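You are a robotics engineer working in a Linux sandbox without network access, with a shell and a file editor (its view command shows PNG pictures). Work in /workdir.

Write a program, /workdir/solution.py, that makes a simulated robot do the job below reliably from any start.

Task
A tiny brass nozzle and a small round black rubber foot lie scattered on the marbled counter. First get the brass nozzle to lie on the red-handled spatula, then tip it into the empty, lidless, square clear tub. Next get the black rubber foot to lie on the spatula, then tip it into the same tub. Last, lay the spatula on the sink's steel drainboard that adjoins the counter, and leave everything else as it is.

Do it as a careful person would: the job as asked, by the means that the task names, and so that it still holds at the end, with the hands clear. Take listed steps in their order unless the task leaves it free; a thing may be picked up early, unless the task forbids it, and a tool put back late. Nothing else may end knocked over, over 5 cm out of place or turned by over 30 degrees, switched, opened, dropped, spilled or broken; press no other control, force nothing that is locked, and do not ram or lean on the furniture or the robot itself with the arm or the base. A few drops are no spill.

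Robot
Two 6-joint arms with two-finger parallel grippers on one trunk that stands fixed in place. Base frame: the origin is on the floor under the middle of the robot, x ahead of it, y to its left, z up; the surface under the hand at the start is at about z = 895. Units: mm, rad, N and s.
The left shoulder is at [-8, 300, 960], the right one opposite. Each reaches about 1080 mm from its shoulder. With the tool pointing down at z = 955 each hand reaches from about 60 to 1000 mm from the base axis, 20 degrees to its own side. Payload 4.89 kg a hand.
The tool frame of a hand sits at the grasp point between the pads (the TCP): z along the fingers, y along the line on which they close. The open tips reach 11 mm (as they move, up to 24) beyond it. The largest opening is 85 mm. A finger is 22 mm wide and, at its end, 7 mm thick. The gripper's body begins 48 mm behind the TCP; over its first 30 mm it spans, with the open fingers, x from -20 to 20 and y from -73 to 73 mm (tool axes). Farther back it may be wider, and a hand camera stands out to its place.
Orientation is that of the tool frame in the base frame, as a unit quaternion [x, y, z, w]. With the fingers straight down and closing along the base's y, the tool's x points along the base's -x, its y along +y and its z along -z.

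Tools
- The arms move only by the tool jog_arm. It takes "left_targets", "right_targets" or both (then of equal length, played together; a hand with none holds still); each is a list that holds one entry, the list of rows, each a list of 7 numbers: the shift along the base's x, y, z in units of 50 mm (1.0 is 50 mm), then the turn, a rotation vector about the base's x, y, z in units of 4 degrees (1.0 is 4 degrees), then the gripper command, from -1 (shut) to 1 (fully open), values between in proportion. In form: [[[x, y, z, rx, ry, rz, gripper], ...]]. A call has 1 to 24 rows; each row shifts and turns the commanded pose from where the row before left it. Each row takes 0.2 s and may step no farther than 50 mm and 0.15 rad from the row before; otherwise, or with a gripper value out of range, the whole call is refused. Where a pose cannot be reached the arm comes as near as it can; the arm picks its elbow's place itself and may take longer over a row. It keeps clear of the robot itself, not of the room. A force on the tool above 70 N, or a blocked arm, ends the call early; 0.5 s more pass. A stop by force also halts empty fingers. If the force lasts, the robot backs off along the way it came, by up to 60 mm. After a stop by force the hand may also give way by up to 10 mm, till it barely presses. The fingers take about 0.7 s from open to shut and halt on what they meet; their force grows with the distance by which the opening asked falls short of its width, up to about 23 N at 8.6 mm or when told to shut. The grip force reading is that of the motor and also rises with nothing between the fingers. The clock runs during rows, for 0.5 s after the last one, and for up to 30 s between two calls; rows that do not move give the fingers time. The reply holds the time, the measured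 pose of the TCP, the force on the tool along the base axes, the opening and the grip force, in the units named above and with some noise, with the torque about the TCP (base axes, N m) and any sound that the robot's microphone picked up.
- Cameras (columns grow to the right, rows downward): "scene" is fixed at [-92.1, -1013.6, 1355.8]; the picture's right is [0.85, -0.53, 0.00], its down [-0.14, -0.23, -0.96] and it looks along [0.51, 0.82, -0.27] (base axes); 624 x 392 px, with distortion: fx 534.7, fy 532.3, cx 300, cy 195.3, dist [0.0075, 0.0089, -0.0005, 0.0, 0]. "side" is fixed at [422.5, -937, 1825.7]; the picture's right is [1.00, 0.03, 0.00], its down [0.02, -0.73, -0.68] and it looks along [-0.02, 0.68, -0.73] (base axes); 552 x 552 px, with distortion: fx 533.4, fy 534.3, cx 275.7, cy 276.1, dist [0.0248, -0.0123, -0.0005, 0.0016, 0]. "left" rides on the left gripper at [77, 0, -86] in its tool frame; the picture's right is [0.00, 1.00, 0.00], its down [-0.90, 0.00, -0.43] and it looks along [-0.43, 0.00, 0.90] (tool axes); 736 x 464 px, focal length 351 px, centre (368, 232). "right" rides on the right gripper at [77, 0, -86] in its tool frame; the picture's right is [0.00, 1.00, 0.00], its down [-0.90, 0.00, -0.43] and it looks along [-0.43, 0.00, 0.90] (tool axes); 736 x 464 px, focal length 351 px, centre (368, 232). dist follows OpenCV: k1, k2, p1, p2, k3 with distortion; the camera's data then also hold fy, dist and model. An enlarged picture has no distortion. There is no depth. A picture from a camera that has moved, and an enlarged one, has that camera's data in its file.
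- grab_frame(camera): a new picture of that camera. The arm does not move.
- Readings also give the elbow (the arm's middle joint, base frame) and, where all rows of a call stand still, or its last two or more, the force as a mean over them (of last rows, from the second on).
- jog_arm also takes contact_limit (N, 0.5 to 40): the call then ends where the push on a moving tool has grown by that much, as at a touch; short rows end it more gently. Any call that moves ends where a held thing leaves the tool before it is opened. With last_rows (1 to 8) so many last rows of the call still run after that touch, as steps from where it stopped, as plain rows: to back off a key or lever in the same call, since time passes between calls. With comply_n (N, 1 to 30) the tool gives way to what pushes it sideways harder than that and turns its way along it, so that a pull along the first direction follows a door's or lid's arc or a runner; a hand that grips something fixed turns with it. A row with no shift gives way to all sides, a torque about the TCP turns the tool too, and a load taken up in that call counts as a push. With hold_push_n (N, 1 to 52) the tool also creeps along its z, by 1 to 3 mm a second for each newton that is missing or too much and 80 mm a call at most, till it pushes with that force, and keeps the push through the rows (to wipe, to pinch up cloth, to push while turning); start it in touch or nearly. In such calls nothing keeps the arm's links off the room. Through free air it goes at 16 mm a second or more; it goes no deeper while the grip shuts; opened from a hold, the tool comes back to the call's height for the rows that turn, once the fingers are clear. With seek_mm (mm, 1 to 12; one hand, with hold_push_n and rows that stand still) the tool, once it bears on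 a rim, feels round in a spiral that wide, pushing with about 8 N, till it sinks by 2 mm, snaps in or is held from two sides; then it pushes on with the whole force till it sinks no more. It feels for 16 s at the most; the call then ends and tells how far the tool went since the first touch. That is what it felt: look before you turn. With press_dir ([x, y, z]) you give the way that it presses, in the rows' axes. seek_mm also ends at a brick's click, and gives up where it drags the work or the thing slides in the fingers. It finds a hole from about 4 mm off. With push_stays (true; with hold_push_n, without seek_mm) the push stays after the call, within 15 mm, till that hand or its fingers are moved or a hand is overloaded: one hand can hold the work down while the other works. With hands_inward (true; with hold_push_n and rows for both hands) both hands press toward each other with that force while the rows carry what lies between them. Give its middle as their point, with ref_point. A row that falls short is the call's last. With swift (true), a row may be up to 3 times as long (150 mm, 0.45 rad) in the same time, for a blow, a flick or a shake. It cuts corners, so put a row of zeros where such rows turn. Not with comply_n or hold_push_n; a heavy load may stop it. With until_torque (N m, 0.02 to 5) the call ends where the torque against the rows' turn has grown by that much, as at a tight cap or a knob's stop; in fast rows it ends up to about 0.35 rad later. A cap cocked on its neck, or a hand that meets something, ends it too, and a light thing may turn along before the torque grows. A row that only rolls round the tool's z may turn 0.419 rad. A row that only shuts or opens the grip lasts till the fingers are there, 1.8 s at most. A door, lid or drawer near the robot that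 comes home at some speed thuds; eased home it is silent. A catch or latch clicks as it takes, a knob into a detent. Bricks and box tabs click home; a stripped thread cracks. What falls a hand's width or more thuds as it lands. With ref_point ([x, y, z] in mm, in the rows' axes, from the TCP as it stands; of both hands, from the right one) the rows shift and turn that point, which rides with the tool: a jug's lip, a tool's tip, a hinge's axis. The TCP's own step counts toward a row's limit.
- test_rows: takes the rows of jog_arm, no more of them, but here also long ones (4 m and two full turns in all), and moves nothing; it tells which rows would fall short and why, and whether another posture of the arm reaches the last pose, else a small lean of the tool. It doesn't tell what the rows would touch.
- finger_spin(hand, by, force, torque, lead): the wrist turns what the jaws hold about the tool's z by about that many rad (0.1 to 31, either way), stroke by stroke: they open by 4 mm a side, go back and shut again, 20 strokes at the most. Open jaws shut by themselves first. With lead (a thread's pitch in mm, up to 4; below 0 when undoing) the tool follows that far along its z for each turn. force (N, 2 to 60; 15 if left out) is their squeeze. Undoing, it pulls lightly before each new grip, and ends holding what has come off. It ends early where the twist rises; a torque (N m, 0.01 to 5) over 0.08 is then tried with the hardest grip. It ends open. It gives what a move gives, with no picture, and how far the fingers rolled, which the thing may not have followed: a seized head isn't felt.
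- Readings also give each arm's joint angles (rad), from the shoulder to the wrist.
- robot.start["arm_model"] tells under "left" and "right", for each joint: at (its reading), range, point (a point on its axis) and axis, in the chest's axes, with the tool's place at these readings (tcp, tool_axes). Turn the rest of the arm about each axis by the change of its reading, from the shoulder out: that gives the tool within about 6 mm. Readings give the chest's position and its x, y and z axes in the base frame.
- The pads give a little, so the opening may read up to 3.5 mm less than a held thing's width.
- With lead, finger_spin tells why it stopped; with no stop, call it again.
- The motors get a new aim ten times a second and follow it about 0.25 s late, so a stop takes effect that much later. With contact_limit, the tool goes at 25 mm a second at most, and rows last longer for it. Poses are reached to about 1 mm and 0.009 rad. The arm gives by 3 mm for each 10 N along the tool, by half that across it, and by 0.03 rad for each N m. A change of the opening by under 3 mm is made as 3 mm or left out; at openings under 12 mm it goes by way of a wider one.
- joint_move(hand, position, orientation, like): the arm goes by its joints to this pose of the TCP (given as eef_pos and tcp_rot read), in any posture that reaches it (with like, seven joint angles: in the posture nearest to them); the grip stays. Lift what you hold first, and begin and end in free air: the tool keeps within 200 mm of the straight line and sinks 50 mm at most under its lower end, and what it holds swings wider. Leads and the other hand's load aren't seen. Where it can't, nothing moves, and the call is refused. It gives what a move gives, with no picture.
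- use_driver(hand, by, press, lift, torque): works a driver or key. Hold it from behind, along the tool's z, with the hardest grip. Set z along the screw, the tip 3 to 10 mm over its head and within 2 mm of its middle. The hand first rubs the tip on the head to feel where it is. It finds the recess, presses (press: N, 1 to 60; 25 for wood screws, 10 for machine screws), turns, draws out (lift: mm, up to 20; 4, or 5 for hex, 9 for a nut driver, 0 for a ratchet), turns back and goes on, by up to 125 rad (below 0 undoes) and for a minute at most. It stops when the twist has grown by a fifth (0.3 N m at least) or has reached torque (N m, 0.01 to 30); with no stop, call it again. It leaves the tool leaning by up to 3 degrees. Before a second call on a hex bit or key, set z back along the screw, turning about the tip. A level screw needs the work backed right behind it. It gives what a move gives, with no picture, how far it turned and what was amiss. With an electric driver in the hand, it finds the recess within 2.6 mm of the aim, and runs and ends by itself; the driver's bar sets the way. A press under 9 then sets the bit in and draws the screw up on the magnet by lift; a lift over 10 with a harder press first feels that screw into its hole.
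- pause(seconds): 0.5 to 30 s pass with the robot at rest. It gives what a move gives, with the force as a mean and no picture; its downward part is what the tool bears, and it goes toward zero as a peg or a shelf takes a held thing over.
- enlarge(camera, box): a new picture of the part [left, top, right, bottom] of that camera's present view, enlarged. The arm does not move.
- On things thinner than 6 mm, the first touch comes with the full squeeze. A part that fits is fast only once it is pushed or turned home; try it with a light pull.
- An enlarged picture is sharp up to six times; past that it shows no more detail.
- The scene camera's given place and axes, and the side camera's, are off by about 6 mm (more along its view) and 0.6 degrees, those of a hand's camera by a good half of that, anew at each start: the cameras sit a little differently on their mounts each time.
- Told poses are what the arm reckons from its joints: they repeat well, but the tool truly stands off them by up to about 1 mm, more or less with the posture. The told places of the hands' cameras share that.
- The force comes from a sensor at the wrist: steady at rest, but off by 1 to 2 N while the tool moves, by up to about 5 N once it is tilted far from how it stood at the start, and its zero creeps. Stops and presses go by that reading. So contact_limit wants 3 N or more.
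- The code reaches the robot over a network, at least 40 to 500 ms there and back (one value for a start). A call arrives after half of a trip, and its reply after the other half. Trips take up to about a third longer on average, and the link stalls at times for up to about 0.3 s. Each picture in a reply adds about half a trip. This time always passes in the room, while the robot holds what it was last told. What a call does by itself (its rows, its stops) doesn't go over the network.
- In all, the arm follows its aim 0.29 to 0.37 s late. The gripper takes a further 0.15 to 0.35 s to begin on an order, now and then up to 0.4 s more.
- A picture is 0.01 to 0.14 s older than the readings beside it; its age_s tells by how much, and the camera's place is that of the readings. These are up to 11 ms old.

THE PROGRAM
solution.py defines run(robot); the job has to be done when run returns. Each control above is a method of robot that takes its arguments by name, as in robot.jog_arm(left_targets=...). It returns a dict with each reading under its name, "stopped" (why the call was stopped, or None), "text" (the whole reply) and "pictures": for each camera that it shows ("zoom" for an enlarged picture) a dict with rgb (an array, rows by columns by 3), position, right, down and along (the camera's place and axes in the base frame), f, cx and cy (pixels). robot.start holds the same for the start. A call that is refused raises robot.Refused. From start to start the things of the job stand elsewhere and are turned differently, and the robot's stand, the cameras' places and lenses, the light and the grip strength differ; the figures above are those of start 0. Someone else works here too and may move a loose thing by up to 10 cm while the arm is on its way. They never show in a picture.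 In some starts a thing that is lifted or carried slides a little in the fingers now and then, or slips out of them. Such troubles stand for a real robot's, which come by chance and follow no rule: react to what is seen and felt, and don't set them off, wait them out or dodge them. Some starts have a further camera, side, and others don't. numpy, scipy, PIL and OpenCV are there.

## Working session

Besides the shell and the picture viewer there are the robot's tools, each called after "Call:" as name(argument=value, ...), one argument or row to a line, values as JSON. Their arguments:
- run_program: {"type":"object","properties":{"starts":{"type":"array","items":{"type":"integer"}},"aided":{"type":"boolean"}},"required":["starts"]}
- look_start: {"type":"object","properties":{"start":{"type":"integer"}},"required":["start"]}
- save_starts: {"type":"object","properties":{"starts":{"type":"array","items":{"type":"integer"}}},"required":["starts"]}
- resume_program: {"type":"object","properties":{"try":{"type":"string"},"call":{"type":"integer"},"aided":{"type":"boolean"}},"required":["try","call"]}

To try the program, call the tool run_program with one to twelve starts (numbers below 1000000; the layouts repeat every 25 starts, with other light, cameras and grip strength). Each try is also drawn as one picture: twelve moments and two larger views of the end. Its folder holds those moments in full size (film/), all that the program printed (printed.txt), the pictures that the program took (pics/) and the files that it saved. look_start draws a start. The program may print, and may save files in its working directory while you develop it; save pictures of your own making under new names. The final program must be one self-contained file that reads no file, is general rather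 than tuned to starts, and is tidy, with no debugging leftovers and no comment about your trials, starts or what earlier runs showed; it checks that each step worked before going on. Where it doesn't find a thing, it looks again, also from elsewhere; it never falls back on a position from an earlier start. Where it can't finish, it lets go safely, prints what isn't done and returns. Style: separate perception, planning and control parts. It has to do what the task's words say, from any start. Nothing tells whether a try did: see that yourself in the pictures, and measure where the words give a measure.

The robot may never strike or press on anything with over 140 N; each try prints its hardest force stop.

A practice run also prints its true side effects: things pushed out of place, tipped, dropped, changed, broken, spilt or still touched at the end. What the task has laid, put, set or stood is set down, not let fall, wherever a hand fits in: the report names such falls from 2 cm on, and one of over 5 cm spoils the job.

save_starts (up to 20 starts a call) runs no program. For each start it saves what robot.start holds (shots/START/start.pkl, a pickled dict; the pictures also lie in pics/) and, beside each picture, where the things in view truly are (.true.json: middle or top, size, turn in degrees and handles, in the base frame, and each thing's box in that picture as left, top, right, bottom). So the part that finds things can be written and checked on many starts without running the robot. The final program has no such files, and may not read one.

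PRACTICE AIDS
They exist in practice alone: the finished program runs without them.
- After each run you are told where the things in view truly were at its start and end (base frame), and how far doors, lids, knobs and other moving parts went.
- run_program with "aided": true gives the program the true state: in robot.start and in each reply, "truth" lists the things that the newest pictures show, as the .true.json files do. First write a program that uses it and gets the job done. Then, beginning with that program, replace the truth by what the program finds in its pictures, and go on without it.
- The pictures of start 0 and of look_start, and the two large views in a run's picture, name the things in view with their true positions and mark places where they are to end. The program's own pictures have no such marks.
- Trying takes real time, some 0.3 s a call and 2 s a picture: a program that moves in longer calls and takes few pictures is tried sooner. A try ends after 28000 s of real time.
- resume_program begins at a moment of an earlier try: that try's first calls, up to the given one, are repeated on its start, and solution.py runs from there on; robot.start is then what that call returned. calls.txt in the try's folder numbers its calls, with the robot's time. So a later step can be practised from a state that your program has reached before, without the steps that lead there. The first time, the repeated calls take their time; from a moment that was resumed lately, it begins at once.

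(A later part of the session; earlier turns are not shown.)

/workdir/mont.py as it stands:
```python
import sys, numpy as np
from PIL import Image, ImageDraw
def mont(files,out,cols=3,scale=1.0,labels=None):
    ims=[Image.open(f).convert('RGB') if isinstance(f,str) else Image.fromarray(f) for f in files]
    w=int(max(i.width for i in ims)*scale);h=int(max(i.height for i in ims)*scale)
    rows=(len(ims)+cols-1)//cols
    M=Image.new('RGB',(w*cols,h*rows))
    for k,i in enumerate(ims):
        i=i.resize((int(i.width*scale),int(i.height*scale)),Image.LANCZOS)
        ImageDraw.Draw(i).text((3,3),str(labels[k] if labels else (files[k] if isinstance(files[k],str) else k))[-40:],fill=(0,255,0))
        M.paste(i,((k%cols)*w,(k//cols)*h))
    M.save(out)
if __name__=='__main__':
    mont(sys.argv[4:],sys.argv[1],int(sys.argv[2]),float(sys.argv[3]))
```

```bash
cd /workdir && cat src/p4_plan.py
```

```text
# =============================================================================
# Planning
# =============================================================================

FINGERS_DOWN, HALF_FINGER = np.diag([-1.0, 1.0, -1.0]), 11.0
ARM_BASE = np.array([60.0, -420.0, 960.0])
UPPER_ARM, FOREARM, WRIST_OFFSET, WRIST_LINK, HAND_LENGTH = 425.0, 392.0, 134.0, 100.0, 242.0
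SHOULDER_BULGE, LONGEST_SPAN, SHORTEST_SPAN, ROLL_LIMIT = 211.0, 808.0, 140.0, 3.03

# Fittings on the wall behind the counter: how far they may stand out from the
# backsplash, and between which heights over the counter.
FAUCET = (72.0, 295.0, 425.0)
SHELF = (350.0, 700.0, 2000.0)
SINK_SPLASHBACK = (60.0, -50.0, 425.0)
# The sink's rolled rim runs level with the counter: its distance from that, and its radius.
SINK_RIM_OFFSET, SINK_RIM_RADIUS = 41.0, 25.0
CLUTTER_HEIGHT = 200.0
# How high the spatula's handle reaches when it stands in the tub.
PROPPED_HEIGHT = 220.0
# How far behind the counter's front the room is free for the elbows.
AISLE = 440.0

MARGIN = 10.0
LOW_HOVER, HIGH_HOVER, CARRY_GAP = 32.0, 150.0, 35.0
STEEPEST_TIP, SPOUT_HIGHEST, SPOUT_LOWEST = 0.95, TUB_HEIGHT + 45.0, 50.0


def fingertip_reach(opening):
    """How far the fingertips stand out beyond the TCP."""
    return np.interp(opening, [17, 30, 50, 70, 85], [24.0, 23.5, 20.9, 16.3, 10.9])


def hand_pose(state):
    """The pose for a hand's state: its place, its heading and the level way its wrist leans.

    The heading is the way from the camera to the fingers.
    """
    state = np.asarray(state, float)
    lean = np.stack([-state[..., 5], state[..., 4], np.zeros(state.shape[:-1])], axis=-1)
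    return Pose(state[..., :3], turned(lean) @ turned(state[..., 3:4] * UP) @ FINGERS_DOWN)


def pitched(place, heading, pitch):
    """A hand's pose with its wrist leaning along its heading."""
    turn = turned(np.multiply.outer(pitch, [0.0, 1.0, 0.0])) @ FINGERS_DOWN
    return Pose.level(place, heading) @ Pose(np.zeros(3), turn)


def spaced(states, step, turn):
    """States along these corners at no more than the given steps; each corner comes twice."""
    legs = []
    for first, last in zip(states, states[1:]):
        change = last - first
        turning = abs(change[3]) + np.linalg.norm(change[4:])
        count = int(np.ceil(max(np.linalg.norm(change[:3]) / step, turning / turn) - 0.01))
        if count:
            legs.append(np.linspace(first, last, count + 1))
    return np.concatenate(legs) if legs else np.array(states[-1:])


def gap(centres, radii, other_centres, other_radii):
    """The least distance between a stack of sets of balls and one other set."""
    if not len(other_radii):
        return np.full(centres.shape[:-2], np.inf)
    squares = ((centres ** 2).sum(axis=-1)[..., None] + (other_centres ** 2).sum(axis=-1)
               - 2 * centres @ other_centres.T)
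    return (np.sqrt(np.maximum(squares, 0)) - radii[:, None] - other_radii).min(axis=(-2, -1))


def box_distance(level, upright):
    """Distance to a body from the level and the upright distance to its faces."""
    return (np.hypot(np.maximum(level, 0), np.maximum(upright, 0))
            + np.minimum(np.maximum(level, upright), 0))


class Posture:
    """How an arm stands, elbow up, with its hand at these poses."""

    def __init__(self, side, poses):
        inward = 1.0 if side == "right" else -1.0
        base = ARM_BASE * [1, inward, 1]
        wrist = poses.backed(HAND_LENGTH).place - base
        radius = np.maximum(level_distance(wrist, 0.0), WRIST_OFFSET)
        self.swing = (np.arctan2(wrist[..., 1], wrist[..., 0])
                      - inward * np.arcsin(WRIST_OFFSET / radius))
        out, across = unit(self.swing), unit(self.swing + np.pi / 2)
        link = np.cross(poses.axes[..., 2], across)
        link /= np.linalg.norm(link, axis=-1, keepdims=True)
        self.roll = np.arctan2((poses.axes[..., 1] * link).sum(axis=-1),
                               -(poses.axes[..., 0] * link).sum(axis=-1))
        bend = wrist - WRIST_LINK * link
        forearm_end = bend - inward * WRIST_OFFSET * across
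        span = np.linalg.norm(forearm_end, axis=-1)
        cosine = (UPPER_ARM ** 2 + span ** 2 - FOREARM ** 2) / (2 * UPPER_ARM * span)
        rise = (np.arctan2(forearm_end[..., 2], (forearm_end * out).sum(axis=-1))
                + np.arccos(np.clip(cosine, -1, 1)))[..., None]
        elbow = UPPER_ARM * (np.cos(rise) * out + np.sin(rise) * UP)
        shoulder = inward * WRIST_OFFSET * across

        links = [bend, (bend + forearm_end) / 2, shoulder + elbow, shoulder + elbow / 2]
        links += [forearm_end + share * (elbow - forearm_end) for share in np.linspace(0, 1, 6)]
        self.centres = base + np.stack(links, axis=-2)
        self.radii = np.array([55.0, 50, 70, 65, 58, 50, 50, 50, 55, 70])
        self.shoulder_front = base[0] + SHOULDER_BULGE * np.sin(np.maximum(-inward * self.swing, 0))
        self.slack = np.minimum(np.minimum(LONGEST_SPAN - span, span - SHORTEST_SPAN),
                                200.0 * (ROLL_LIMIT - np.abs(self.roll)))


@dataclass
class Limb:
    """An arm with its hand.

    `hold` is the hand's pose in the frame of the `held` thing.  `shunned` are
    the postures in which the arm met something, or that it could not get to.
    """
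    side: str
    pose: Pose = None
    opening: float = FULLY_OPEN
    held: Thing = None
    hold: Pose = None
    shunned: tuple = ()

    def shun(self, pose):
        self.shunned += (Posture(self.side, pose).centres,)

    def state(self, pose):
        """The hand's state at this pose, with the heading that the wrist can roll to."""
        wrist = -pose.axes[:, 2]
        lean = wrist[:2] / np.sinc(np.arccos(np.clip(wrist[2], -1, 1)) / np.pi)
        upright = turned([lean[1], -lean[0], 0]) @ pose.axes
        posture = Posture(self.side, pose)
        natural = posture.swing - posture.roll
        heading = natural + wrap(np.arctan2(-upright[1, 0], -upright[0, 0]) - natural)
        return np.r_[pose.place, heading, lean]

    def turning(self, poses):
        """How far the wrist has to roll to get to these poses."""
        return np.abs(Posture(self.side, poses).roll - Posture(self.side, self.pose).roll)

    def note_slope(self, slope):
        """Correct the hold if the held thing has turned between the fingertips; true if so."""
        way = self.hold.inverse().axes[:, 0]
        angle = wrap(2 * (slope - np.arctan2(-way[2], way[0]))) / 2
        if abs(angle) < 0.05:
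            return False
        pinch = np.array([0.0, 0.0, fingertip_reach(self.opening) - 4.0])
        self.hold = self.hold @ Pose(pinch, turned([0.0, -angle, 0.0])) @ Pose(-pinch, np.eye(3))
        return True

    def load(self, poses):
        """Centres and radii of the balls that cover the held thing."""
        balls = self.held.balls
        return (poses @ self.hold.inverse()).to_base(balls[:, :3]), balls[:, 3]

    def balls(self, poses):
        """Centres and radii of the balls that cover the arm, the hand and its load."""
        tip, half = fingertip_reach(self.opening), self.opening / 2
        body = [(0, 0, -255, 50), (0, 0, -210, 42), (0, 0, -170, 45), (0, 0, -130, 45),
                (0, 0, -90, 45), (80, 0, -92, 25), (-42, 0, -120, 25)]
        finger = [(0, half + 4, tip - 10, 12), (0, half + 9, tip - 32, 14),
                  (0, 26 + 0.55 * half, -35, 20), (0, 39 + 0.25 * half, -62, 25)]
        hand = np.vstack([body, finger, np.multiply(finger, [1, -1, 1, 1])])
        arm = Posture(self.side, poses)
        sets = [(poses.to_base(hand[:, :3]), hand[:, 3]), (arm.centres, arm.radii)]
        centres, radii = zip(*sets, *([self.load(poses)] if self.held else []))
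        return np.concatenate(centres, axis=-2), np.concatenate(radii)


def camera_pixel(hand, point):
    """Where a point shows in the picture of a hand at this pose, or these poses."""
    seen = ((hand.inverse() @ Pose(point, np.eye(3))).place - CAMERA_PLACE) @ CAMERA_AXES.T
    return CAMERA_CENTRE + CAMERA_F * seen[..., :2] / seen[..., 2:]


def zoom_box(hand, tub):
    """The part of the hand camera's picture that shows the tub and the counter round it."""
    middle = tub.place + TUB_HEIGHT / 2 * UP
    centre = camera_pixel(hand, middle)
    half = CAMERA_F * np.array([270.0, 190.0]) / np.linalg.norm(hand.to_base(CAMERA_PLACE) - middle)
    corners = np.clip([centre - half, centre + half], 0, 2 * CAMERA_CENTRE)
    return [int(value) for value in corners.ravel()]


def grasps_on(thing, level_only=False):
    """Hand poses in the thing's frame with the open fingertips on the ground, and their costs."""
    if thing is SPATULA and level_only:
        along, heading, pitch, roll = combinations((-10, 10, 30), (0,), (0,), (0,))
    elif thing is SPATULA:
        along, heading, pitch, roll = combinations(
            (-10, 15, 40, 62, -40, -65), (0, np.pi), (0, 0.2, -0.2, 0.42, -0.42, 0.65, 0.87),
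            (0, 0.17, -0.17))
    else:
        along, heading, pitch, roll = combinations(
            (0,), np.radians(np.arange(0, 360, 30)), (0, 0.15, -0.15, 0.32, -0.32, -0.6), (0,))
    lean = pitch[:, None] * unit(heading) + roll[:, None] * unit(heading + np.pi / 2)
    poses = hand_pose(np.c_[along, np.zeros((len(along), 2)), heading, lean[:, :2]])
    corner = np.abs(poses.axes[:, 2, :2]) @ [HALF_FINGER, thing.opening / 2 + 7.0]
    costs = np.abs(along + 10) / 80 + 3.0 * np.abs(pitch) + 8.0 * np.abs(roll)
    return poses.backed(fingertip_reach(thing.opening)).raised(corner), costs


def righting_grasps(part):
    """Hand poses in the frame of a toppled part, with the open fingertips on the ground.

    The wrist leans toward the part's head, and as far the other way once it stands.
    """
    slant = part.topple / 2
    tips = pitched(HALF_FINGER * np.array([-1.0, 0.0, np.sin(slant)]),
                   np.array([0.0, np.pi]), np.array([-slant, slant]))
    return (part.toppled.inverse() @ tips).backed(fingertip_reach(part.opening))


def cheapest(costs, clearances, what):
    """The index of the best choice among those that keep clear of everything."""
    totals = np.where(clearances >= MARGIN, costs + np.maximum(35.0 - clearances, 0) / 30, np.inf)
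    if not np.isfinite(totals.min()):
        raise Setback(f"there is no room {what}")
    return int(totals.argmin())


class Planner:
    """Chooses poses and paths that keep the arms clear of the room and of each other."""

    def __init__(self, world, right, left):
        self.world, self.right, self.left = world, right, left

    def to_fixtures(self, points):
        counter = self.world.counter
        to_wall, height = counter.back - points[..., 0], points[..., 2] - counter.z

        def to_fitting(depth, bottom, top):
            return box_distance(to_wall - depth, np.maximum(bottom - height, height - top))

        to_splashback = np.maximum(to_fitting(*SINK_SPLASHBACK), counter.left - points[..., 1])
        beside_rim = points[..., 1] - counter.left - SINK_RIM_OFFSET
        to_rim = np.hypot(beside_rim, np.maximum(height, 0)) - SINK_RIM_RADIUS
        to_clutter = box_distance(counter.to_clutter(points), height - CLUTTER_HEIGHT)
        return np.min([to_wall, to_fitting(*FAUCET), to_fitting(*SHELF), to_splashback, to_rim,
                       to_clutter, points[..., 0] - counter.front + AISLE], axis=0)

    def beside_tub(self, points):
        """Level distance from the tub's lip, negative over the tub."""
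        return rounded_distance(self.world.tub.to_own(points), TUB_LIP)

    def to_tub(self, points):
        """Distance to the tub's walls, from outside or inside."""
        own = self.world.tub.to_own(points)
        over_rim = own[..., 2] - TUB_HEIGHT
        taper = np.minimum(over_rim, 0) * (TUB_OPENING - TUB_FLOOR)[0] / TUB_HEIGHT
        within = taper - rounded_distance(own, TUB_OPENING)
        return box_distance(np.maximum(rounded_distance(own, TUB_LIP) - taper, within), over_rim)

    def loose_balls(self, ignored=()):
        lying = [np.c_[pose.to_base(thing.balls[:, :3]), thing.balls[:, 3]]
                 for thing, pose in self.world.poses.items()
                 if pose is not None and thing not in ignored]
        balls = np.vstack(lying + [np.zeros((0, 4))])
        return balls[:, :3], balls[:, 3]

    def clearance(self, limb, poses, ignored=()):
        """How much room the limb has at these poses, the limits of its joints included."""
        own, other = (self.right, self.left) if limb.side == "right" else (self.left, self.right)
        centres, radii = limb.balls(poses)
        posture = Posture(limb.side, poses)
        to_room = np.minimum(self.to_fixtures(centres), self.to_tub(centres)) - radii
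        to_shunned = [np.linalg.norm(posture.centres - shunned, axis=-1).max(axis=-1) / 3
                      for shunned in own.shunned]
        return np.min([to_room.min(axis=-1), posture.slack, *to_shunned,
                       self.world.counter.front - posture.shoulder_front,
                       gap(centres, radii, *other.balls(other.pose)) - 20.0,
                       gap(centres, radii, *self.loose_balls(ignored)) + 7.0], axis=0)

    def route(self, limb, goal):
        """The corners of a way to the goal: up, across, and down again."""
        counter = self.world.counter
        lowest = counter.z + fingertip_reach(0) + CARRY_GAP
        ends = [(pose, limb.state(pose)) for pose in (limb.pose, goal)]
        heights = {max(pose.place[2], lowest) for pose, _ in ends}
        if limb.held:
            hang = limb.pose.place[2] - limb.load(limb.pose)[0][:, 2].min()
            heights |= {counter.z + hang + top + CARRY_GAP for top in (SINK_RIM_RADIUS, TUB_HEIGHT)}
        else:
            heights.add(lowest + TUB_HEIGHT - 10)
        vias = combinations(counter.back - np.array([200, 350, 500]),
                            counter.left - np.arange(30, 700, 150)).T

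        def lifts(pose, state):
            back = -pose.axes[:, 2]
            ways = (back, UP) if back[2] < (0.995 if limb.held else 0.9) else (back,)
            places = [pose.place + max(height - pose.place[2], 0.0) / way[2] * way
                      for height in heights for way in ways]
            return [np.r_[place, state[3:]] for place in np.unique(np.round(places, 1), axis=0)]

        options = []
        rises, falls = (lifts(*end) for end in ends)
        for rise, fall, via in itertools.product(rises, falls, [None, *vias]):
            midway = np.r_[max(rise[2], fall[2]), (rise[3:] + fall[3:]) / 2]
            detour = [] if via is None else [np.r_[via, midway]]
            corners = [ends[0][1], rise, *detour, fall, ends[1][1]]
            poses = hand_pose(spaced(corners, 12.0, 0.07))
            options.append((self._path_cost(limb, poses), corners, poses))
        best, least = None, MARGIN + 2.0
        for _, corners, poses in sorted(options, key=lambda option: option[0]):
            shortfall = self._shortfall(limb, poses)
            if shortfall <= 2.0:
                return corners
            if shortfall < least - 0.5:
                best, least = corners, shortfall
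        if best is None:
            raise Setback(f"there is no clear way for the {limb.side} hand")
        return best

    def _shortfall(self, limb, poses):
        """How much room a path lacks; near its ends it need only gain on what they have."""
        room = self.clearance(limb, poses)
        gain = 0.5 * np.arange(len(room))
        return (np.minimum(MARGIN, np.minimum(room[0] + gain, room[-1] + gain[::-1])) - room).max()

    def _path_cost(self, limb, poses):
        """Short ways are best.  An empty hand keeps high; a load keeps low and off the tub."""
        world = self.world
        centres, radii = limb.balls(poses)
        lost = world.poses[SPATULA] is None and not limb.held
        low = centres[..., 2] - radii < world.counter.z + (PROPPED_HEIGHT if lost else TUB_HEIGHT + 5)
        costs = 1.0 + 4.0 * (low & (self.beside_tub(centres) - radii < 70)).any(axis=-1)
        if limb.held:
            load, _ = limb.load(poses)
            costs += (load[..., 2].min(axis=-1) - world.drainboard.z) / 80
            costs += 30.0 * (self.beside_tub(load).min(axis=-1) < 25)
            costs += 10.0 * (load[:, -1, 0] < world.counter.front + 40)
        else:
            costs += 3.0 * low.any(axis=-1)
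        return costs.sum()

    def grasp_room(self, thing, grasps):
        """Clearance of the right hand on its way down to these grasps."""
        return np.minimum(*self._room_over_and_at(thing, grasps))

    def _room_over_and_at(self, thing, grasps):
        pose = self.world.poses[thing]
        rides = thing is not SPATULA and pose is not None and self.world.on_blade(pose.place)
        return (self.clearance(Limb("right"), grasps.backed(LOW_HOVER), [thing]),
                self.clearance(Limb("right", opening=thing.opening), grasps,
                               [thing, SPATULA] if rides else [thing]))

    def grasp(self, thing, level_only=False):
        """The pose at which the right hand's fingertips touch the ground beside the thing.

        If the thing lies right against something, the fingers may brush that.
        """
        grasps, costs = grasps_on(thing, level_only)
        grasps = self.world.poses[thing] @ grasps
        costs = costs + 0.15 * self.right.turning(grasps)
        over, at = self._room_over_and_at(thing, grasps)
        lacking = MARGIN + 1.0 - at[over >= MARGIN].max(initial=-np.inf)
        room = np.minimum(over, at + np.clip(lacking, 0.0, 3 * MARGIN))
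        return grasps[cheapest(costs, room, f"to take the {thing.name}")]

    def righting_grasp(self, part, toppled):
        """A grasp by which the part, lying at this pose, can be stood on its stem; or None."""
        grasps = toppled @ righting_grasps(part)
        room = self.grasp_room(part, grasps)
        if room.max() < MARGIN:
            return None
        return grasps[cheapest(0.15 * self.right.turning(grasps), room, f"beside the {part.name}")]

    def vantage(self, thing):
        """A pose from which the right camera sees the thing well."""
        pose = self.world.poses[thing]
        if thing is SPATULA:
            poses, costs = self._over_handle(pose)
        elif self.world.in_tub(pose.place):
            poses, costs = self._straight_over(self.world.tub.place, 340.0)
        else:
            poses, costs = self._straight_over(pose.place, 260.0)
        costs = costs + 0.15 * self.right.turning(poses)
        return poses[cheapest(costs, self.clearance(self.right, poses), f"to see the {thing.name}")]

    def _over_handle(self, spatula):
        """Poses high over the grasps, and their costs; the camera should face the blade."""
        grasps, costs = grasps_on(SPATULA)
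        grasps = spatula @ grasps
        facing_away = grasps.axes[:, :, 0] @ spatula.axes[:, 0] > 0
        cramped = self.grasp_room(SPATULA, grasps) < MARGIN
        return grasps.backed(HIGH_HOVER), costs + 0.6 * facing_away + cramped

    @staticmethod
    def _straight_over(place, height):
        """Poses with the camera at this height over the place, or nearly, and their costs."""
        aside = np.arange(-120, 121, 30)
        x, y, heading, pitch = combinations(aside, aside, np.radians(np.arange(0, 360, 45)),
                                            (-0.15, 0.0, 0.2, 0.45))
        cameras = place + np.c_[x, y, np.full_like(x, height)]
        poses = pitched(cameras, heading, pitch) @ Pose(-CAMERA_PLACE, np.eye(3))
        off_centre = np.abs(camera_pixel(poses, place) - CAMERA_CENTRE * [1, 0.65]).max(axis=-1)
        return poses, np.hypot(x, y) / 35 + (off_centre / 90) ** 2

    def crowded(self, part):
        """Whether the spatula lies too close beside the part for the fingers to get at it."""
        grasps = self.world.poses[part] @ grasps_on(part)[0]
        to_spatula = level_distance(self.world.poses[SPATULA].to_base(SPATULA.balls[:, :3]),
                                    self.world.poses[part].place).min()
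        return to_spatula < 60.0 and self.grasp_room(part, grasps).max() < MARGIN

    def handiness(self, spatulas):
        """Room to spare for loading spatulas at these poses and for lifting them level."""
        counter = self.world.counter
        load = (spatulas @ Pose(LOAD_POINT, np.eye(3))).place
        grasp = spatulas @ grasps_on(SPATULA, level_only=True)[0][0]
        ends = spatulas.to_base(SPATULA.balls[:, :3])
        loading = Posture("right", Pose(load, grasp.axes).raised(2 * CARRY_GAP))
        return np.min([self.grasp_room(SPATULA, grasp),
                       (self.to_fixtures(loading.centres) - loading.radii).min(axis=-1),
                       counter.inside(load) - 55.0, counter.back - 140.0 - load[..., 0],
                       counter.inside(grasp.place), self.beside_tub(load) - 65.0,
                       self.beside_tub(ends).min(axis=-1) - 15.0], axis=0)

    def _laying_room(self, hands):
        """Clearance of the right hand as it sets its load down at these poses and opens."""
        limb = replace(self.right, opening=self.right.held.opening)
        return np.minimum(self.clearance(limb, hands), self.clearance(limb, hands.raised(CARRY_GAP)))

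    def free_spot(self, lie=None):
        """The right hand's pose for setting its load down on the open counter.

        `lie` is the true pose of a toppled part in the frame by which it is
        held; that gets a spot with room to stand it up.
        """
        counter, limb = self.world.counter, self.right
        x, y, heading = combinations(np.arange(counter.front + 90, counter.back - 120, 40),
                                     np.arange(counter.left - 70, counter.left - 700, -40),
                                     np.radians(np.arange(0, 360, 30)))
        spots = Pose.level(np.c_[x, y, np.full_like(x, counter.z)], heading)
        hands = spots @ limb.hold
        centres, radii = limb.load(hands)
        apart = np.minimum(gap(centres, radii, *self.loose_balls()),
                           self.beside_tub(centres).min(axis=-1))
        room = np.min([self._laying_room(hands), counter.inside(centres).min(axis=-1) - 15,
                       apart - 25], axis=0)
        if limb.held is SPATULA:
            room = np.minimum(room, self.handiness(spots) - 10)
        costs = (level_distance(hands.place, limb.pose.place) / 250 + 0.3 * limb.turning(hands)
                 + np.maximum(90 - apart, 0) / 40)
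        if lie is not None:
            to_right = self.grasp_room(limb.held, (spots @ lie)[:, None] @ righting_grasps(limb.held))
            costs += np.maximum(70 - to_right.max(axis=-1), 0) / 10
        return hands[cheapest(costs, room, f"to set the {limb.held.name} down")]

    def blade_spot(self):
        """The right hand's pose for setting its part on the blade."""
        load = self.world.poses[SPATULA].to_base(LOAD_POINT)
        hands = Pose.level(load, np.radians(np.arange(0, 360, 15))) @ self.right.hold
        limb = replace(self.right, opening=self.right.held.opening)
        room = self.clearance(limb, hands, [SPATULA])
        return hands[cheapest(0.3 * limb.turning(hands), room, "over the blade")]

    def drainboard_spot(self):
        """The right hand's pose for laying the spatula well within the drainboard."""
        board, limb = self.world.drainboard, self.right
        cells = board.grid.cells(board.z)[::12, ::12].reshape(-1, 3)
        cells = cells[board.inside(cells) > 50]
        headings = np.radians(np.arange(0, 360, 20))
        hands = Pose.level(np.repeat(cells, len(headings), axis=0),
                           np.tile(headings, len(cells))) @ limb.hold
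        within = board.inside(limb.load(hands)[0]).min(axis=-1)
        room = np.min([self._laying_room(hands), within - 15,
                       self.clearance(limb, hands.raised(DRAINBOARD_DEPTH + CARRY_GAP))], axis=0)
        costs = (np.maximum(90 - within, 0) / 30 + 0.15 * limb.turning(hands)
                 + level_distance(hands.place, limb.pose.place) / 1000)
        return hands[cheapest(costs, room, "on the drainboard")]

    def tipping(self):
        """The right hand's states from holding the blade level over the tub to tipping it in.

        The blade dips toward its tip; where the wall is in the hand's way, it
        dips to one side.
        """
        limb, tub = self.right, self.world.tub
        headings, slews = combinations(np.radians(np.arange(0, 360, 15)),
                                       np.radians([0, 30, -30, 60, -60, 85, -85]))
        level = self._tipped(headings, slews, 0.0, SPOUT_HIGHEST)
        steep = self._tipped(headings, slews, STEEPEST_TIP, TUB_HEIGHT + 15.0)
        room = np.minimum(self.clearance(limb, level), self.clearance(limb, steep))
        approach = level_distance(level.place, limb.pose.place)
        costs = (1.2 * np.abs(slews) + approach / 250 + 0.3 * limb.turning(level)
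                 + np.maximum(35 - room, 0) / 20)

        angles = np.linspace(0, STEEPEST_TIP, 12)
        heights = np.arange(SPOUT_HIGHEST, SPOUT_LOWEST, -3.0)
        for choice in (index for index in np.argsort(costs) if room[index] >= MARGIN):
            poses = self._tipped(headings[choice], slews[choice], angles[:, None], heights)
            clear = np.logical_and.accumulate(self.clearance(limb, poses) >= MARGIN, axis=1)
            if clear[:, 0].all():
                lowest = clear.sum(axis=1) - 1
                states = [limb.state(poses[step, low]) for step, low in enumerate(lowest)]
                if np.abs(np.diff(states, axis=0)[:, 3]).max() < 0.5:
                    return [limb.state(poses[0, 0])] + states
        raise Setback("there is no room to tip the spatula")

    def _tipped(self, heading, slew, angle, height):
        """Hand poses with the blade turned down by `angle` toward `heading + slew`.

        It turns about the point of its edge where the part leaves; that is held
        at `height` over the counter, a little past the tub's middle.
        """
        with np.errstate(divide="ignore"):
            run = np.minimum((BLADE_TIP - LOAD_POINT[0]) / np.cos(slew),
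                             BLADE_WIDTH / 2 / np.abs(np.sin(slew)))
        spout = LOAD_POINT + np.asarray(run)[..., None] * unit(slew)
        past = np.asarray(15.0 * np.cos(slew) - 10.0 * np.abs(np.sin(slew)))[..., None]
        target = self.world.tub.place + past * unit(heading + slew) + np.multiply.outer(height, UP)
        dip = turned(np.asarray(angle)[..., None] * unit(heading + slew + np.pi / 2))
        return Pose(target, dip) @ Pose.level(np.zeros(3), heading) @ Pose(-spout, np.eye(3)) \
            @ self.right.hold

    def watch_posts(self, tipping):
        """Poses, best first, from which the left camera sees the tub and is not in the way."""
        tub = self.world.tub
        places = combinations(self.world.counter.back - np.array([160, 260, 360, 460]),
                              np.arange(-250, 400, 70), tub.place[2] + np.array([260, 310])).T
        way = tub.place + TUB_HEIGHT * UP - places
        slant = np.arctan2(level_distance(way, 0.0) + 77.0, 86.0 - way[:, 2])
        poses = pitched(places, np.arctan2(way[:, 1], way[:, 0]), -np.clip(slant - 0.45, 0, 0.6))

        swept, radii = self.right.balls(hand_pose(tipping[::3]))
        apart = gap(*self.left.balls(poses), swept.reshape(-1, 3), np.tile(radii, len(swept)))
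        room = np.minimum(self.clearance(self.left, poses) - 10, apart - 50)

        cameras = poses.to_base(CAMERA_PLACE[None])
        lines = tub.to_base(LIP_OUTLINE[::4]) - cameras
        lines /= np.linalg.norm(lines, axis=-1, keepdims=True)
        misses = np.linalg.norm(np.cross(lines[:, :, None], (swept[0] - cameras)[:, None]), axis=-1)
        costs = slant + 1.5 * (misses < radii).any(axis=-1).mean(axis=-1)
        return [poses[index] for index in np.argsort(costs) if room[index] >= MARGIN]
```

```bash
cd /workdir && cat src/p6_job.py; cat build.sh topple.sh drop.sh; cat src/dev_tail.py src/dev_topple.py
```

```text
# =============================================================================
# The job
# =============================================================================

def post(x, y, height, heading, pitch):
    """A pose high over the counter; the angles are in degrees."""
    return pitched([x, y, NOMINAL_COUNTER_Z + height], np.radians(heading), np.radians(pitch))


RIGHT_POSTS = [post(420, -540, 335, 0, 5), post(380, -300, 335, 0, 5), post(360, -60, 335, 0, 5),
               post(470, 110, 305, 90, 10), post(600, -10, 305, 0, 0), post(640, -290, 305, 0, 0),
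               post(610, -590, 305, 0, 0), post(520, -520, 305, -90, 25),
               post(550, -210, 305, -90, 25)]
MORE_POSTS = [post(480, -400, 260, -40, 10), post(560, -330, 260, 50, 10),
              post(420, -150, 260, 40, 15), post(560, -60, 260, -50, 10),
              post(450, 200, 260, 45, 0)]
LEFT_POSTS = [post(480, -40, 305, -70, -15), post(450, 330, 335, 0, 5)]
LEFT_REST = post(380, 520, 405, 0, 0)

MOST_STEPS, MOST_SETBACKS_IN_A_ROW, MOST_RIGHTINGS = 30, 8, 8


class Job:
    """Does the task step by step, and before each step looks at how things stand."""

    def __init__(self, robot):
        self.link = Link(robot)
        self.right, self.left = Hand(self.link, "right"), Hand(self.link, "left")
        self.world = self.planner = None
        self.spatula_laid, self.rightings = False, 0

    def survey(self):
        """Look the counter over from above, and from more places if that is not enough."""
        unknown, pictures = np.zeros(6), self.link.robot.start["pictures"]
        views = [View(pictures[side], side, limb.pose.axes, unknown)
                 for side, limb in self.link.limbs.items()]

        def visit(hand, posts):
            for pose in posts:
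                hand.go(pose)
                views.append(hand.look(unknown))

        visit(self.right, RIGHT_POSTS[:1])
        visit(self.left, LEFT_POSTS)
        self.left.go(LEFT_REST)
        visit(self.right, RIGHT_POSTS[1:])
        try:
            self.world = World(views)
        except Setback:
            visit(self.right, MORE_POSTS)
            self.world = World(views)
        self.planner = Planner(self.world, self.right.limb, self.left.limb)

    def travel(self, hand, goal):
        hand.follow(self.planner.route(hand.limb, goal))

    def look(self):
        view = self.right.look(self.world.mounts["right"])
        self.world.watch_tub(view)
        return view

    def search(self, thing, views):
        """Look for a lost thing from one post after another, the nearest first."""
        here = self.right.limb.pose.place
        for pose in sorted(RIGHT_POSTS + MORE_POSTS, key=lambda at: level_distance(at.place, here)):
            if self.planner.clearance(self.right.limb, pose) >= 0:
                self.travel(self.right, pose)
                views = views + [self.look()]
                found = self.world.search(thing, views) if len(views) > 1 else None
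                if found is not None:
                    return found
        raise Setback(f"the {thing.name} is nowhere to be seen")

    def seek(self, thing):
        """Where the thing lies now, from a close look."""
        poses, views = self.world.poses, []
        for _ in range(4):
            if poses[thing] is None:
                poses[thing] = self.search(thing, views)
            expected = poses[thing]
            self.travel(self.right, self.planner.vantage(thing))
            views = [self.look()]
            poses[thing] = self.world.sight(thing, views[0])
            if is_near(expected, poses[thing], 60.0, 0.5 if thing is SPATULA else np.inf):
                return poses[thing]
        raise Setback(f"the {thing.name} can't be made out")

    def pick(self, thing, level_only=False):
        """Take the thing, if a last look from just above shows it still in its place."""
        poses, grasp = self.world.poses, self.planner.grasp(thing, level_only)
        self.travel(self.right, grasp.backed(LOW_HOVER))
        view = self.look()
        seen = self.world.sight(thing, view) if view.axes[2, 2] < -0.6 else poses[thing]
        if not is_near(poses[thing], seen, 8.0, 0.1):
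            poses[thing] = None if thing is SPATULA else poses[thing]
            raise Setback(f"the {thing.name} is not where it was")
        self.right.pinch(thing, seen, seen @ poses[thing].inverse() @ grasp)
        poses[thing] = None

    def has_slid(self):
        """Whether the spatula has turned in the fingers since it was last looked at."""
        limb = self.right.limb
        if limb.held is not SPATULA:
            return False
        slope = handle_slope(self.right.look(self.world.mounts["right"]), limb.pose)
        return slope is not None and limb.note_slope(slope)

    def put(self, choose_spot, **tolerances):
        """Carry the held thing to the spot that the planner chooses, and set it down."""
        thing = self.right.limb.held
        for _ in range(3):
            spot = choose_spot()
            self.travel(self.right, spot.raised(CARRY_GAP))
            if not self.has_slid():
                break
        self.world.poses[thing] = self.world.flat_under(self.right.set_down(spot, **tolerances))

    def stand_up(self, part, toppled):
        """Stand a toppled part on the blade, or else move it to where there is room for that."""
        self.rightings += 1
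        grasp = self.planner.righting_grasp(part, toppled)
        if grasp is None:
            lie = self.world.poses[part].inverse() @ toppled
            self.pick(part)
            self.put(lambda: self.planner.free_spot(lie))
        else:
            self.travel(self.right, grasp.backed(LOW_HOVER))
            self.right.pinch(part, toppled, grasp)
            self.world.poses[part] = None
            self.put(self.planner.blade_spot)

    def check_tub(self, tipping):
        """Make sure with the left camera that the tub is under the blade."""
        right, mount = self.right.limb, self.world.mounts["left"]
        for pose in self.planner.watch_posts(tipping)[:10:3]:
            self.travel(self.left, pose)
            view = self.left.look(mount, zoom_box(self.left.limb.pose, self.world.tub))
            view.hide(*right.balls(right.pose))
            if self.world.watch_tub(view):
                return
        raise Setback("the tub can't be made out")

    def tip(self, part):
        """Carry the loaded spatula over the tub, tip it, and lay it down again."""
        self.pick(SPATULA, level_only=True)
        self.world.poses[part] = None
        for _ in range(5):
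            tub, tipping = self.world.tub, self.planner.tipping()
            self.travel(self.right, hand_pose(tipping[0]))
            if not self.has_slid():
                self.check_tub(tipping)
                if self.world.tub is tub:
                    break
                self.travel(self.left, LEFT_REST)
        else:
            raise Setback("the blade can't be brought over the tub")
        self.right.sweep(tipping[1:])
        self.link.call("pause", seconds=1.0)
        self.world.poses[part] = tub
        self.right.follow(tipping[::-1][::3] + tipping[:1])
        self.travel(self.left, LEFT_REST)
        self.has_slid()
        self.put(self.planner.free_spot)

    def advance(self, part):
        """Take the next step in getting the part into the tub; true once it is seen there.

        On its side the part would roll off the blade, so it is stood up first.
        """
        place = self.seek(part).place
        if self.world.in_tub(place):
            return True
        toppled = find_toppled(part, self.look(), place) if self.rightings < MOST_RIGHTINGS else None
        spatula = self.seek(SPATULA)
        handy = self.planner.handiness(spatula) >= MARGIN and not self.world.is_propped(spatula)
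        if handy and toppled is None and self.world.on_blade(place, margin=11.0):
            self.tip(part)
        elif not handy or self.planner.crowded(part):
            self.pick(SPATULA)
            self.put(self.planner.free_spot)
        elif toppled is not None:
            self.stand_up(part, toppled)
        else:
            self.pick(part)
            self.put(self.planner.blade_spot)
        return False

    def put_spatula_away(self):
        """Take the next step in laying the spatula on the drainboard; true once it is seen there."""
        outline = self.seek(SPATULA).to_base(SPATULA.balls[:, :3])
        if self.spatula_laid and self.world.drainboard.inside(outline).min() > 0:
            return True
        self.spatula_laid = False
        self.pick(SPATULA)
        self.put(self.planner.drainboard_spot, early=12.0, late=20.0)
        self.spatula_laid = True
        return False

    def recover(self):
        """Get both hands empty and open, and the spatula lying flat."""
        right, world = self.right.limb, self.world
        if right.held and right.opening < EMPTY_WIDTH:
            if right.held is not SPATULA:
                world.poses[right.held] = world.flat_under(right.pose @ right.hold.inverse())
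            right.held = right.hold = None
        if level_distance(self.left.limb.pose.place, LEFT_REST.place) > 20:
            self.travel(self.left, LEFT_REST)
        if right.held:
            self.put(self.planner.free_spot)
        elif self.right.asked_opening < FULLY_OPEN:
            self.right.release()
        if world.poses[SPATULA] is None or world.is_propped(world.poses[SPATULA]):
            world.poses[SPATULA] = None
            if world.is_propped(self.seek(SPATULA)):
                self.pick(SPATULA)
                self.put(self.planner.free_spot)

    def persist(self, step, *arguments):
        """Repeat the step until it tells that its work is done."""
        setbacks = 0
        for _ in range(MOST_STEPS):
            try:
                if setbacks:
                    self.recover()
                if step(*arguments):
                    return
                setbacks = 0
            except Setback as setback:
                setbacks += 1
                if setbacks == MOST_SETBACKS_IN_A_ROW:
                    raise
                print(f"Looking again: {setback}.")
        raise Setback("too many attempts")

    def give_up(self):
        """Set down what is held, straight below if no better place can be reached."""
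        limb = self.right.limb
        try:
            if self.planner:
                self.recover()
        except Setback:
            if limb.held:
                self.right.set_down(limb.pose, early=0.0, late=250.0)


def run(robot):
    job = Job(robot)
    steps = [("look the counter over", job.survey),
             ("tip the brass nozzle into the tub", lambda: job.persist(job.advance, NOZZLE)),
             ("tip the rubber foot into the tub", lambda: job.persist(job.advance, FOOT)),
             ("lay the spatula on the drainboard", lambda: job.persist(job.put_spatula_away))]
    for index, (_, step) in enumerate(steps):
        try:
            step()
        except Setback as setback:
            print(f"Not done ({setback}): " + "; ".join(name for name, _ in steps[index:]) + ".")
            job.give_up()
            return
    print("Both parts are in the tub and the spatula lies on the drainboard.")
#!/bin/bash
cd /workdir
cat src/p[0-6]_*.py > lib.py
if [ "$1" = dev ]; then cat lib.py src/dev_tail.py > solution.py; else cp lib.py solution.py; fi
#!/bin/bash
cd /workdir; ./build.sh dev
(echo "TOPPLE_SEED = $1"; cat src/dev_topple.py) >> solution.py
#!/bin/bash
# drop.sh "kinds" look seed
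cd /workdir; ./build.sh dev
(echo "DROP_KINDS = '$1'.split(); DROP_LOOK = $2; DROP_SEED = $3"; cat src/dev_drop.py) >> solution.py


# ---- development logging only ----
_plain_run = run
def run(robot):
    import pickle, time, traceback
    np.set_printoptions(suppress=True, precision=1, linewidth=250)
    log = open('log.txt', 'w'); last = {}; n = [0]; views = []; clock = [0.0]
    short = {'spray jet': 'N', 'rubber foot': 'F', 'rubber spatula': 'S', 'small clear tub': 'T'}
    def truth(r):
        out = []
        for t in r.get('truth') or []:
            k = short.get(t['name'])
            if k:
                v = np.r_[t['centre'], t['yaw'], t.get('tilt', 0)]
                if k not in last or np.abs(v - last[k]).max() > 0.9:
                    out.append(f"{k}{v.round().astype(int)}"); last[k] = v
        return ' '.join(out)
    print('start', truth(robot.start), file=log)
    call = Link.call
    def logged(self, tool, **a):
        r = call(self, tool, **a); n[0] += 1
        side = 'left' if 'left_targets' in a or a.get('camera') == 'left' else 'right'
        l = self.limbs[side]; s = l.state(l.pose); clock[0] = r.get('clock', clock[0])
        rows = len((a.get(side + '_targets') or [[]])[0])
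        print(f"  #{n[0]} {clock[0]:.1f} {tool[:4]} {side[0]}{rows} {s[:3]} {np.degrees(s[3:]).round().astype(int)} w{l.opening} F{r.get(side + '_ft_force', '')} M{r.get(side + '_wrist_torque', '')} {(r.get('stopped') or '')[:150]} | {truth(r)} {'SOUND ' + str([x for x in r['text'].splitlines() if 'sound' in x.lower() or 'heard' in x.lower()]) if 'sound' in r['text'].lower() or 'heard' in r['text'].lower() else ''}", file=log, flush=True)
        return r
    Link.call = logged
    look = Hand.look
    def looked(self, mount, box=None):
        v = look(self, mount, box)
        p = {k: x for k, x in v.picture.items() if k != 'rgb'}
        p.update(png=cv2.imencode('.png', v.picture['rgb'])[1], hand=v.side, tcp=(self.limb.pose.place, v.tool_axes), name=n[0], mount=mount, truth=dict(last), other=(self.link.limbs['right'].pose.place, self.link.limbs['right'].pose.axes))
        views.append(p); return v
    Hand.look = looked
    def fmt(x):
        if isinstance(x, Pose): return f"{x.place} {np.degrees(x.heading):.1f}"
        if isinstance(x, Thing): return x.name
        if callable(x): return x.__name__
        return '' if isinstance(x, (View, list)) else str(x)
    def trace(cls, name):
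        f = getattr(cls, name)
        def g(self, *a, **k):
            if cls is Job: print(name, *map(fmt, a), file=log)
            try: r = f(self, *a, **k)
            except Setback as e:
                print(f' {name} SETBACK', e, file=log); raise
            if cls is not Job: print(f' {name}', *[fmt(x) for x in a if isinstance(x, (Thing, float))], '->', fmt(r), fmt(self.tub) if name == 'watch_tub' and r else '', file=log)
            return r
        setattr(cls, name, g)
    for name in ('seek', 'search', 'pick', 'put', 'tip', 'stand_up', 'check_tub', 'recover'): trace(Job, name)
    for name in ('sight', 'search', 'watch_tub'): trace(World, name)
    trace(Hand, 'touch'); trace(Limb, 'note_slope')
    try: _plain_run(robot)
    except Exception:
        print(traceback.format_exc()[-300:] if "looked" not in traceback.format_exc()[-20:] else ""); traceback.print_exc(file=log)
    pickle.dump({'views': views, 'start_truth': robot.start.get('truth') or []}, open('survey.pkl', 'wb'))

# ---- development only: lay each part on its side once ----
_logged_run = run
def run(robot):
    rng = np.random.default_rng(int(abs(sum(robot.start['right_eef_pos'])) * 10) + TOPPLE_SEED)
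    done = set(); put = Job.put
    def toppling(self, choose_spot, **k):
        part = self.right.limb.held
        if part is SPATULA or part in done: return put(self, choose_spot, **k)
        done.add(part); limb = self.right.limb
        on_blade = rng.random() < 0.5
        spot = (choose_spot if on_blade else self.planner.free_spot)()
        place = (spot @ limb.hold.inverse()).place
        print('TOPPLE', part.name, 'blade' if on_blade else 'counter')
        if part is NOZZLE:
            tilt, lift = 1.42, 10.0
        else:
            tilt, lift = 1.65, 15.0
        hs = rng.permutation(np.radians(np.arange(0, 360, 20)))
        ref = Pose(limb.hold.place, limb.hold.axes)
        base = Pose.level(np.zeros(3), np.arctan2(ref.axes[1, 0], ref.axes[0, 0])).inverse() @ ref
        hands = Pose.level(place + lift * UP, hs) @ Pose(np.zeros(3), turned([0, -tilt, 0])) @ base
        ok = self.planner.clearance(replace(limb, opening=part.opening), hands, [SPATULA]) > 20
        ok &= (hands.axes[:, 2, 2] < -0.38) & (Posture('right', hands).swing < 0.3)
        if not ok.any(): return put(self, choose_spot, **k)
        hand = hands[int(ok.argmax())]
        self.travel(self.right, hand.raised(CARRY_GAP))
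        self.right.touch(hand, -UP, 10.0, 14.0)
        self.right.go(limb.pose.raised(2.0))
        self.right.release()
        self.world.poses[part] = Pose.level(place, 0.0)
    Job.put = toppling
    global grasps_on
    plain = grasps_on
    def slanted(thing, level_only=False):
        g, c = plain(thing, level_only)
        if thing is SPATULA or thing in done or not picking: return g, c
        return g, c + 10.0 * (g.axes[:, 2, 2] < -0.85)
    grasps_on = slanted
    picking = []; grasp = Planner.grasp
    def pgrasp(self, *a, **k):
        picking.append(1)
        try: return grasp(self, *a, **k)
        finally: picking.clear()
    Planner.grasp = pgrasp
    _logged_run(robot)
```

```bash
cd /workdir && cat t_foot7.py; echo ------; cat t_foot5.py; echo -----; cat t_top.py; echo ----; cat dev.py
```

```text
from t_foot5 import *
def feats(shade,white,valid):
    core=cv2.morphologyEx((white-shade)*valid,cv2.MORPH_OPEN,disc(7/g.cell)); found=[]
    mask=core>np.maximum(cv2.dilate(core,disc(20/g.cell))-0.3,0.7)
    for blob in small_blobs(mask, g, (160, 1100)):
        D=lambda r:morph(blob, cv2.MORPH_DILATE, r / g.cell)
        if not valid[D(3)].all(): continue
        black = np.median(shade[morph(blob, cv2.MORPH_ERODE, 1)])
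        near=shade[D(4)&~D(1.3)]-black; mid=shade[D(7)&~D(3)]-black; far=shade[D(16)&~D(9)]-black
        found.append((middle_of(blob, g, 0)[:2], [np.median(white[blob])-black,np.median(near),np.median(mid),np.percentile(mid,25),np.percentile(far,15),np.percentile(far,25),np.subtract(*np.percentile(shade[blob],[75,25])),blob.sum()*g.cell**2/500]))
    return found
def pick(fd,c,r):
    x=[f for p,f in fd if np.linalg.norm(p-c)<r]; return x[:1]
A=lambda p:(sh(p),p['white'].astype(np.float32),p['valid'])
T=np.array(sum([pick(feats(*A(p)),p['off']*1.25,12) for p in true],[]))
S=np.array(sum([pick(feats(*s[:3]),s[3],12) for s in syn],[]))
FF=[(f,p) for p in false for f in pick(feats(*A(p)),0,25)]; F=np.array([f for f,_ in FF])
pickle.dump((T,S,F,[p['place'] for _,p in FF]),open('tmp/feat.pkl','wb'))
print('depth near mid mid25 far15 far25 iqr area')
for n,x in (('T',T),('S',S),('F',F)): print(n,len(x)); print(np.percentile(x,[0,1,5,50,95,99,100],axis=0))
for name,sc in (('d+mid',lambda x:x[:,0]+x[:,2]),('d+near',lambda x:x[:,0]+x[:,1]),('d+min(mid,far25)',lambda x:x[:,0]+np.minimum(x[:,2],x[:,5])),('d+min(near,far25)',lambda x:x[:,0]+np.minimum(x[:,1],x[:,5])),('near+far25',lambda x:x[:,1]+x[:,5]),('min(near,far25)',lambda x:np.minimum(x[:,1],x[:,5])),('min(near,far25+.1)',lambda x:np.minimum(x[:,1],x[:,5]+.1)),('min(mid,far25)',lambda x:np.minimum(x[:,2],x[:,5]))):
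    print(name,'T',np.percentile(sc(T),[0,.5,1,2,5]),'S',np.percentile(sc(S),[0,1,5,10]),'F',np.sort(sc(F))[[-50,-20,-10,-5,-2,-1]])
------
import pickle,sys
from dev import *
from lib import *
np.set_printoptions(precision=2)
P=[p for p in pickle.load(open('tmp/footp.pkl','rb')) if not p['intub']]; g=Grid(np.array([-45*1.25]*2),(91,91),1.25); rng=np.random.default_rng(0)
def old(shade,white,valid):
    mask = morph((white - shade > 0.8) & valid, cv2.MORPH_OPEN, 3 / g.cell); found = []
    for blob in small_blobs(mask, g, (160, 1100)):
        inner, outer = (morph(blob, cv2.MORPH_DILATE, reach / g.cell) for reach in (2, 6))
        black = np.median(shade[morph(blob, cv2.MORPH_ERODE, 1)])
        contrast = np.median(white[blob]) + np.percentile(shade[outer & ~inner], 25) - 2 * black
        if valid[inner].all(): found.append((middle_of(blob, g, 0)[:2], contrast))
    return found
def make(R,drop,q,lo=160):
  def new(shade,white,valid):
    core=cv2.morphologyEx((white-shade)*valid,cv2.MORPH_OPEN,disc(R/g.cell)); found=[]
    mask=core>np.maximum(cv2.dilate(core,disc(20/g.cell))-drop,0.7)
    for blob in small_blobs(mask, g, (lo, 1100)):
        inner, outer = (morph(blob, cv2.MORPH_DILATE, reach / g.cell) for reach in (3, 7))
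        black = np.median(shade[morph(blob, cv2.MORPH_ERODE, 1)])
        contrast = np.median(white[blob]) + np.percentile(shade[outer & ~inner], q) - 2 * black
        if valid[inner].all(): found.append((middle_of(blob, g, 0)[:2], contrast))
    return found
  return new
sh=lambda p:np.log(p['rgb'].max(2)+6.).astype(np.float32)
true=[p for p in P if p['true']]; false=[p for p in P if not p['true']]
# synthetic: paste a real foot (with its shadow) beside a dark blot
def depth(p): return (p['white'].astype(np.float32)-sh(p))
blots=[p for p in false if p['valid'].all() and 0.55<cv2.erode(depth(p),disc(4))[43:48,43:48].max()<1.1 and (depth(p)>0.7).mean()<0.12]
syn=[]
for _ in range(400):
    a=true[rng.integers(len(true))]; b=blots[rng.integers(len(blots))]
    d=depth(a); alpha=np.clip((d-0.25)/0.5,0,1)*morph(morph(d>0.8,cv2.MORPH_OPEN,4),cv2.MORPH_DILATE,2); alpha*=np.hypot(*(np.indices((91,91))-45))<17
    if alpha.sum()<200: continue
    off=(unit(rng.uniform(0,7))[:2]*rng.uniform(10,18)).round().astype(int); so=(unit(rng.uniform(0,7))[:2]*7).astype(int)
    roll=lambda x,o:np.roll(x,tuple(o),(0,1)); w=b['white'].astype(np.float32)
    lin=np.exp(sh(b))*(1-0.25*blur(roll(alpha,off+so),1.5)); A=roll(alpha,off)
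    lin=lin*(1-A)+A*np.exp(w-roll(np.maximum(d,np.median(d[alpha>.9])*0.85),off))
    syn.append((np.log(lin).astype(np.float32),w,b['valid'],(a['off']+off)*1.25))
print(len(true),len(false),len(blots),len(syn))
if __name__=='__main__':
  for name,f in [('old',old)]+[(str(a),make(*a)) for a in ((5,.3,25),(6,.3,40),(7,.3,40),(7,.2,40),(7,.3,50),(7,.4,50))]:
    def best(fd,c,r): 
        x=[(s,np.linalg.norm(p-c)) for p,s in fd if np.linalg.norm(p-c)<r]; return max(x) if x else (0,np.nan)
    T=np.array([best(f(sh(p),p['white'].astype(np.float32),p['valid']),p['off']*1.25,12) for p in true])
    F=np.array([best(f(sh(p),p['white'].astype(np.float32),p['valid']),0,25)[0] for p in false])
    S=np.array([best(f(*s[:3]),s[3],12) for s in syn])
    print(name,'true',np.percentile(T[:,0],[0,.5,1,2,5,50]),'err',np.nanpercentile(T[:,1],[50,95,100]),'false',np.sort(F)[[-100,-50,-20,-10,-5,-1]],'syn',np.percentile(S[:,0],[1,5,10,25,50]),np.nanpercentile(S[:,1],[50,95]))
-----
import sys
from dev import *
import lib
from lib import *
ims=[];lab=[]
for path in sum([surveys(f'runs/{r}_*') for r in sys.argv[1:]],[]):
    d=load(path); vs=[v for v in d['views'] if v['hand']=='right']; mount=vs[-1]['mount']
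    for a,v in zip(vs[9:],vs[10:]):
      if v['name']!=a['name']+1: continue
      t=v['truth']
      k=min('NF',key=lambda k:level_distance(t[k][:3],v['tcp'][0])); part={'N':NOZZLE,'F':FOOT}[k]
      V=View(v,'right',v['tcp'][1],mount); top=50<t[k][4]<150
      ground=903. if t[k][2]-(903 if top and k=='N' else 906 if top or k=='N' else 902)>5 else 895.
      place=at_height(t[k],ground); p=find_toppled(part,V,place)
      if not top and p is None: continue
      grid,z=Grid.around(place,26.,.25),ground+8; shown=shown_outline(part,V,grid,z)
      im=(255*(V.rectify(V.rgb,grid,z)[0]/255.)**0.6).astype(np.uint8); im[shown&~morph(shown,cv2.MORPH_ERODE,1)]=(0,255,0); o=0
      if p is not None:
        m=model_outline(part,p,V,grid,z); im[m&~morph(m,cv2.MORPH_ERODE,1)]=(255,0,0); o=(m&shown).sum()/(m|shown).sum()
      ims.append(im); lab.append(f"{path[5:16]} t{t[k][4]:.0f} {o:.2f}")
mont(ims[:28],'tmp/a.png',7,labels=lab[:28])
----
import pickle, glob, numpy as np, cv2
from mont import mont
np.set_printoptions(suppress=True,precision=1,linewidth=200)
def load(path):
    d=pickle.load(open(path,'rb'))
    for v in d['views']: v['rgb']=cv2.imdecode(v.pop('png'),cv2.IMREAD_COLOR)
    d['T']={t['name']:t for t in d['start_truth']}
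    d['V']={v['name']:v for v in d['views']}
    return d
def surveys(pat='runs/005_*'): 
    return sorted(glob.glob(pat+'/survey.pkl'),key=lambda p:int(p.split('start')[1].split('/')[0]))
```

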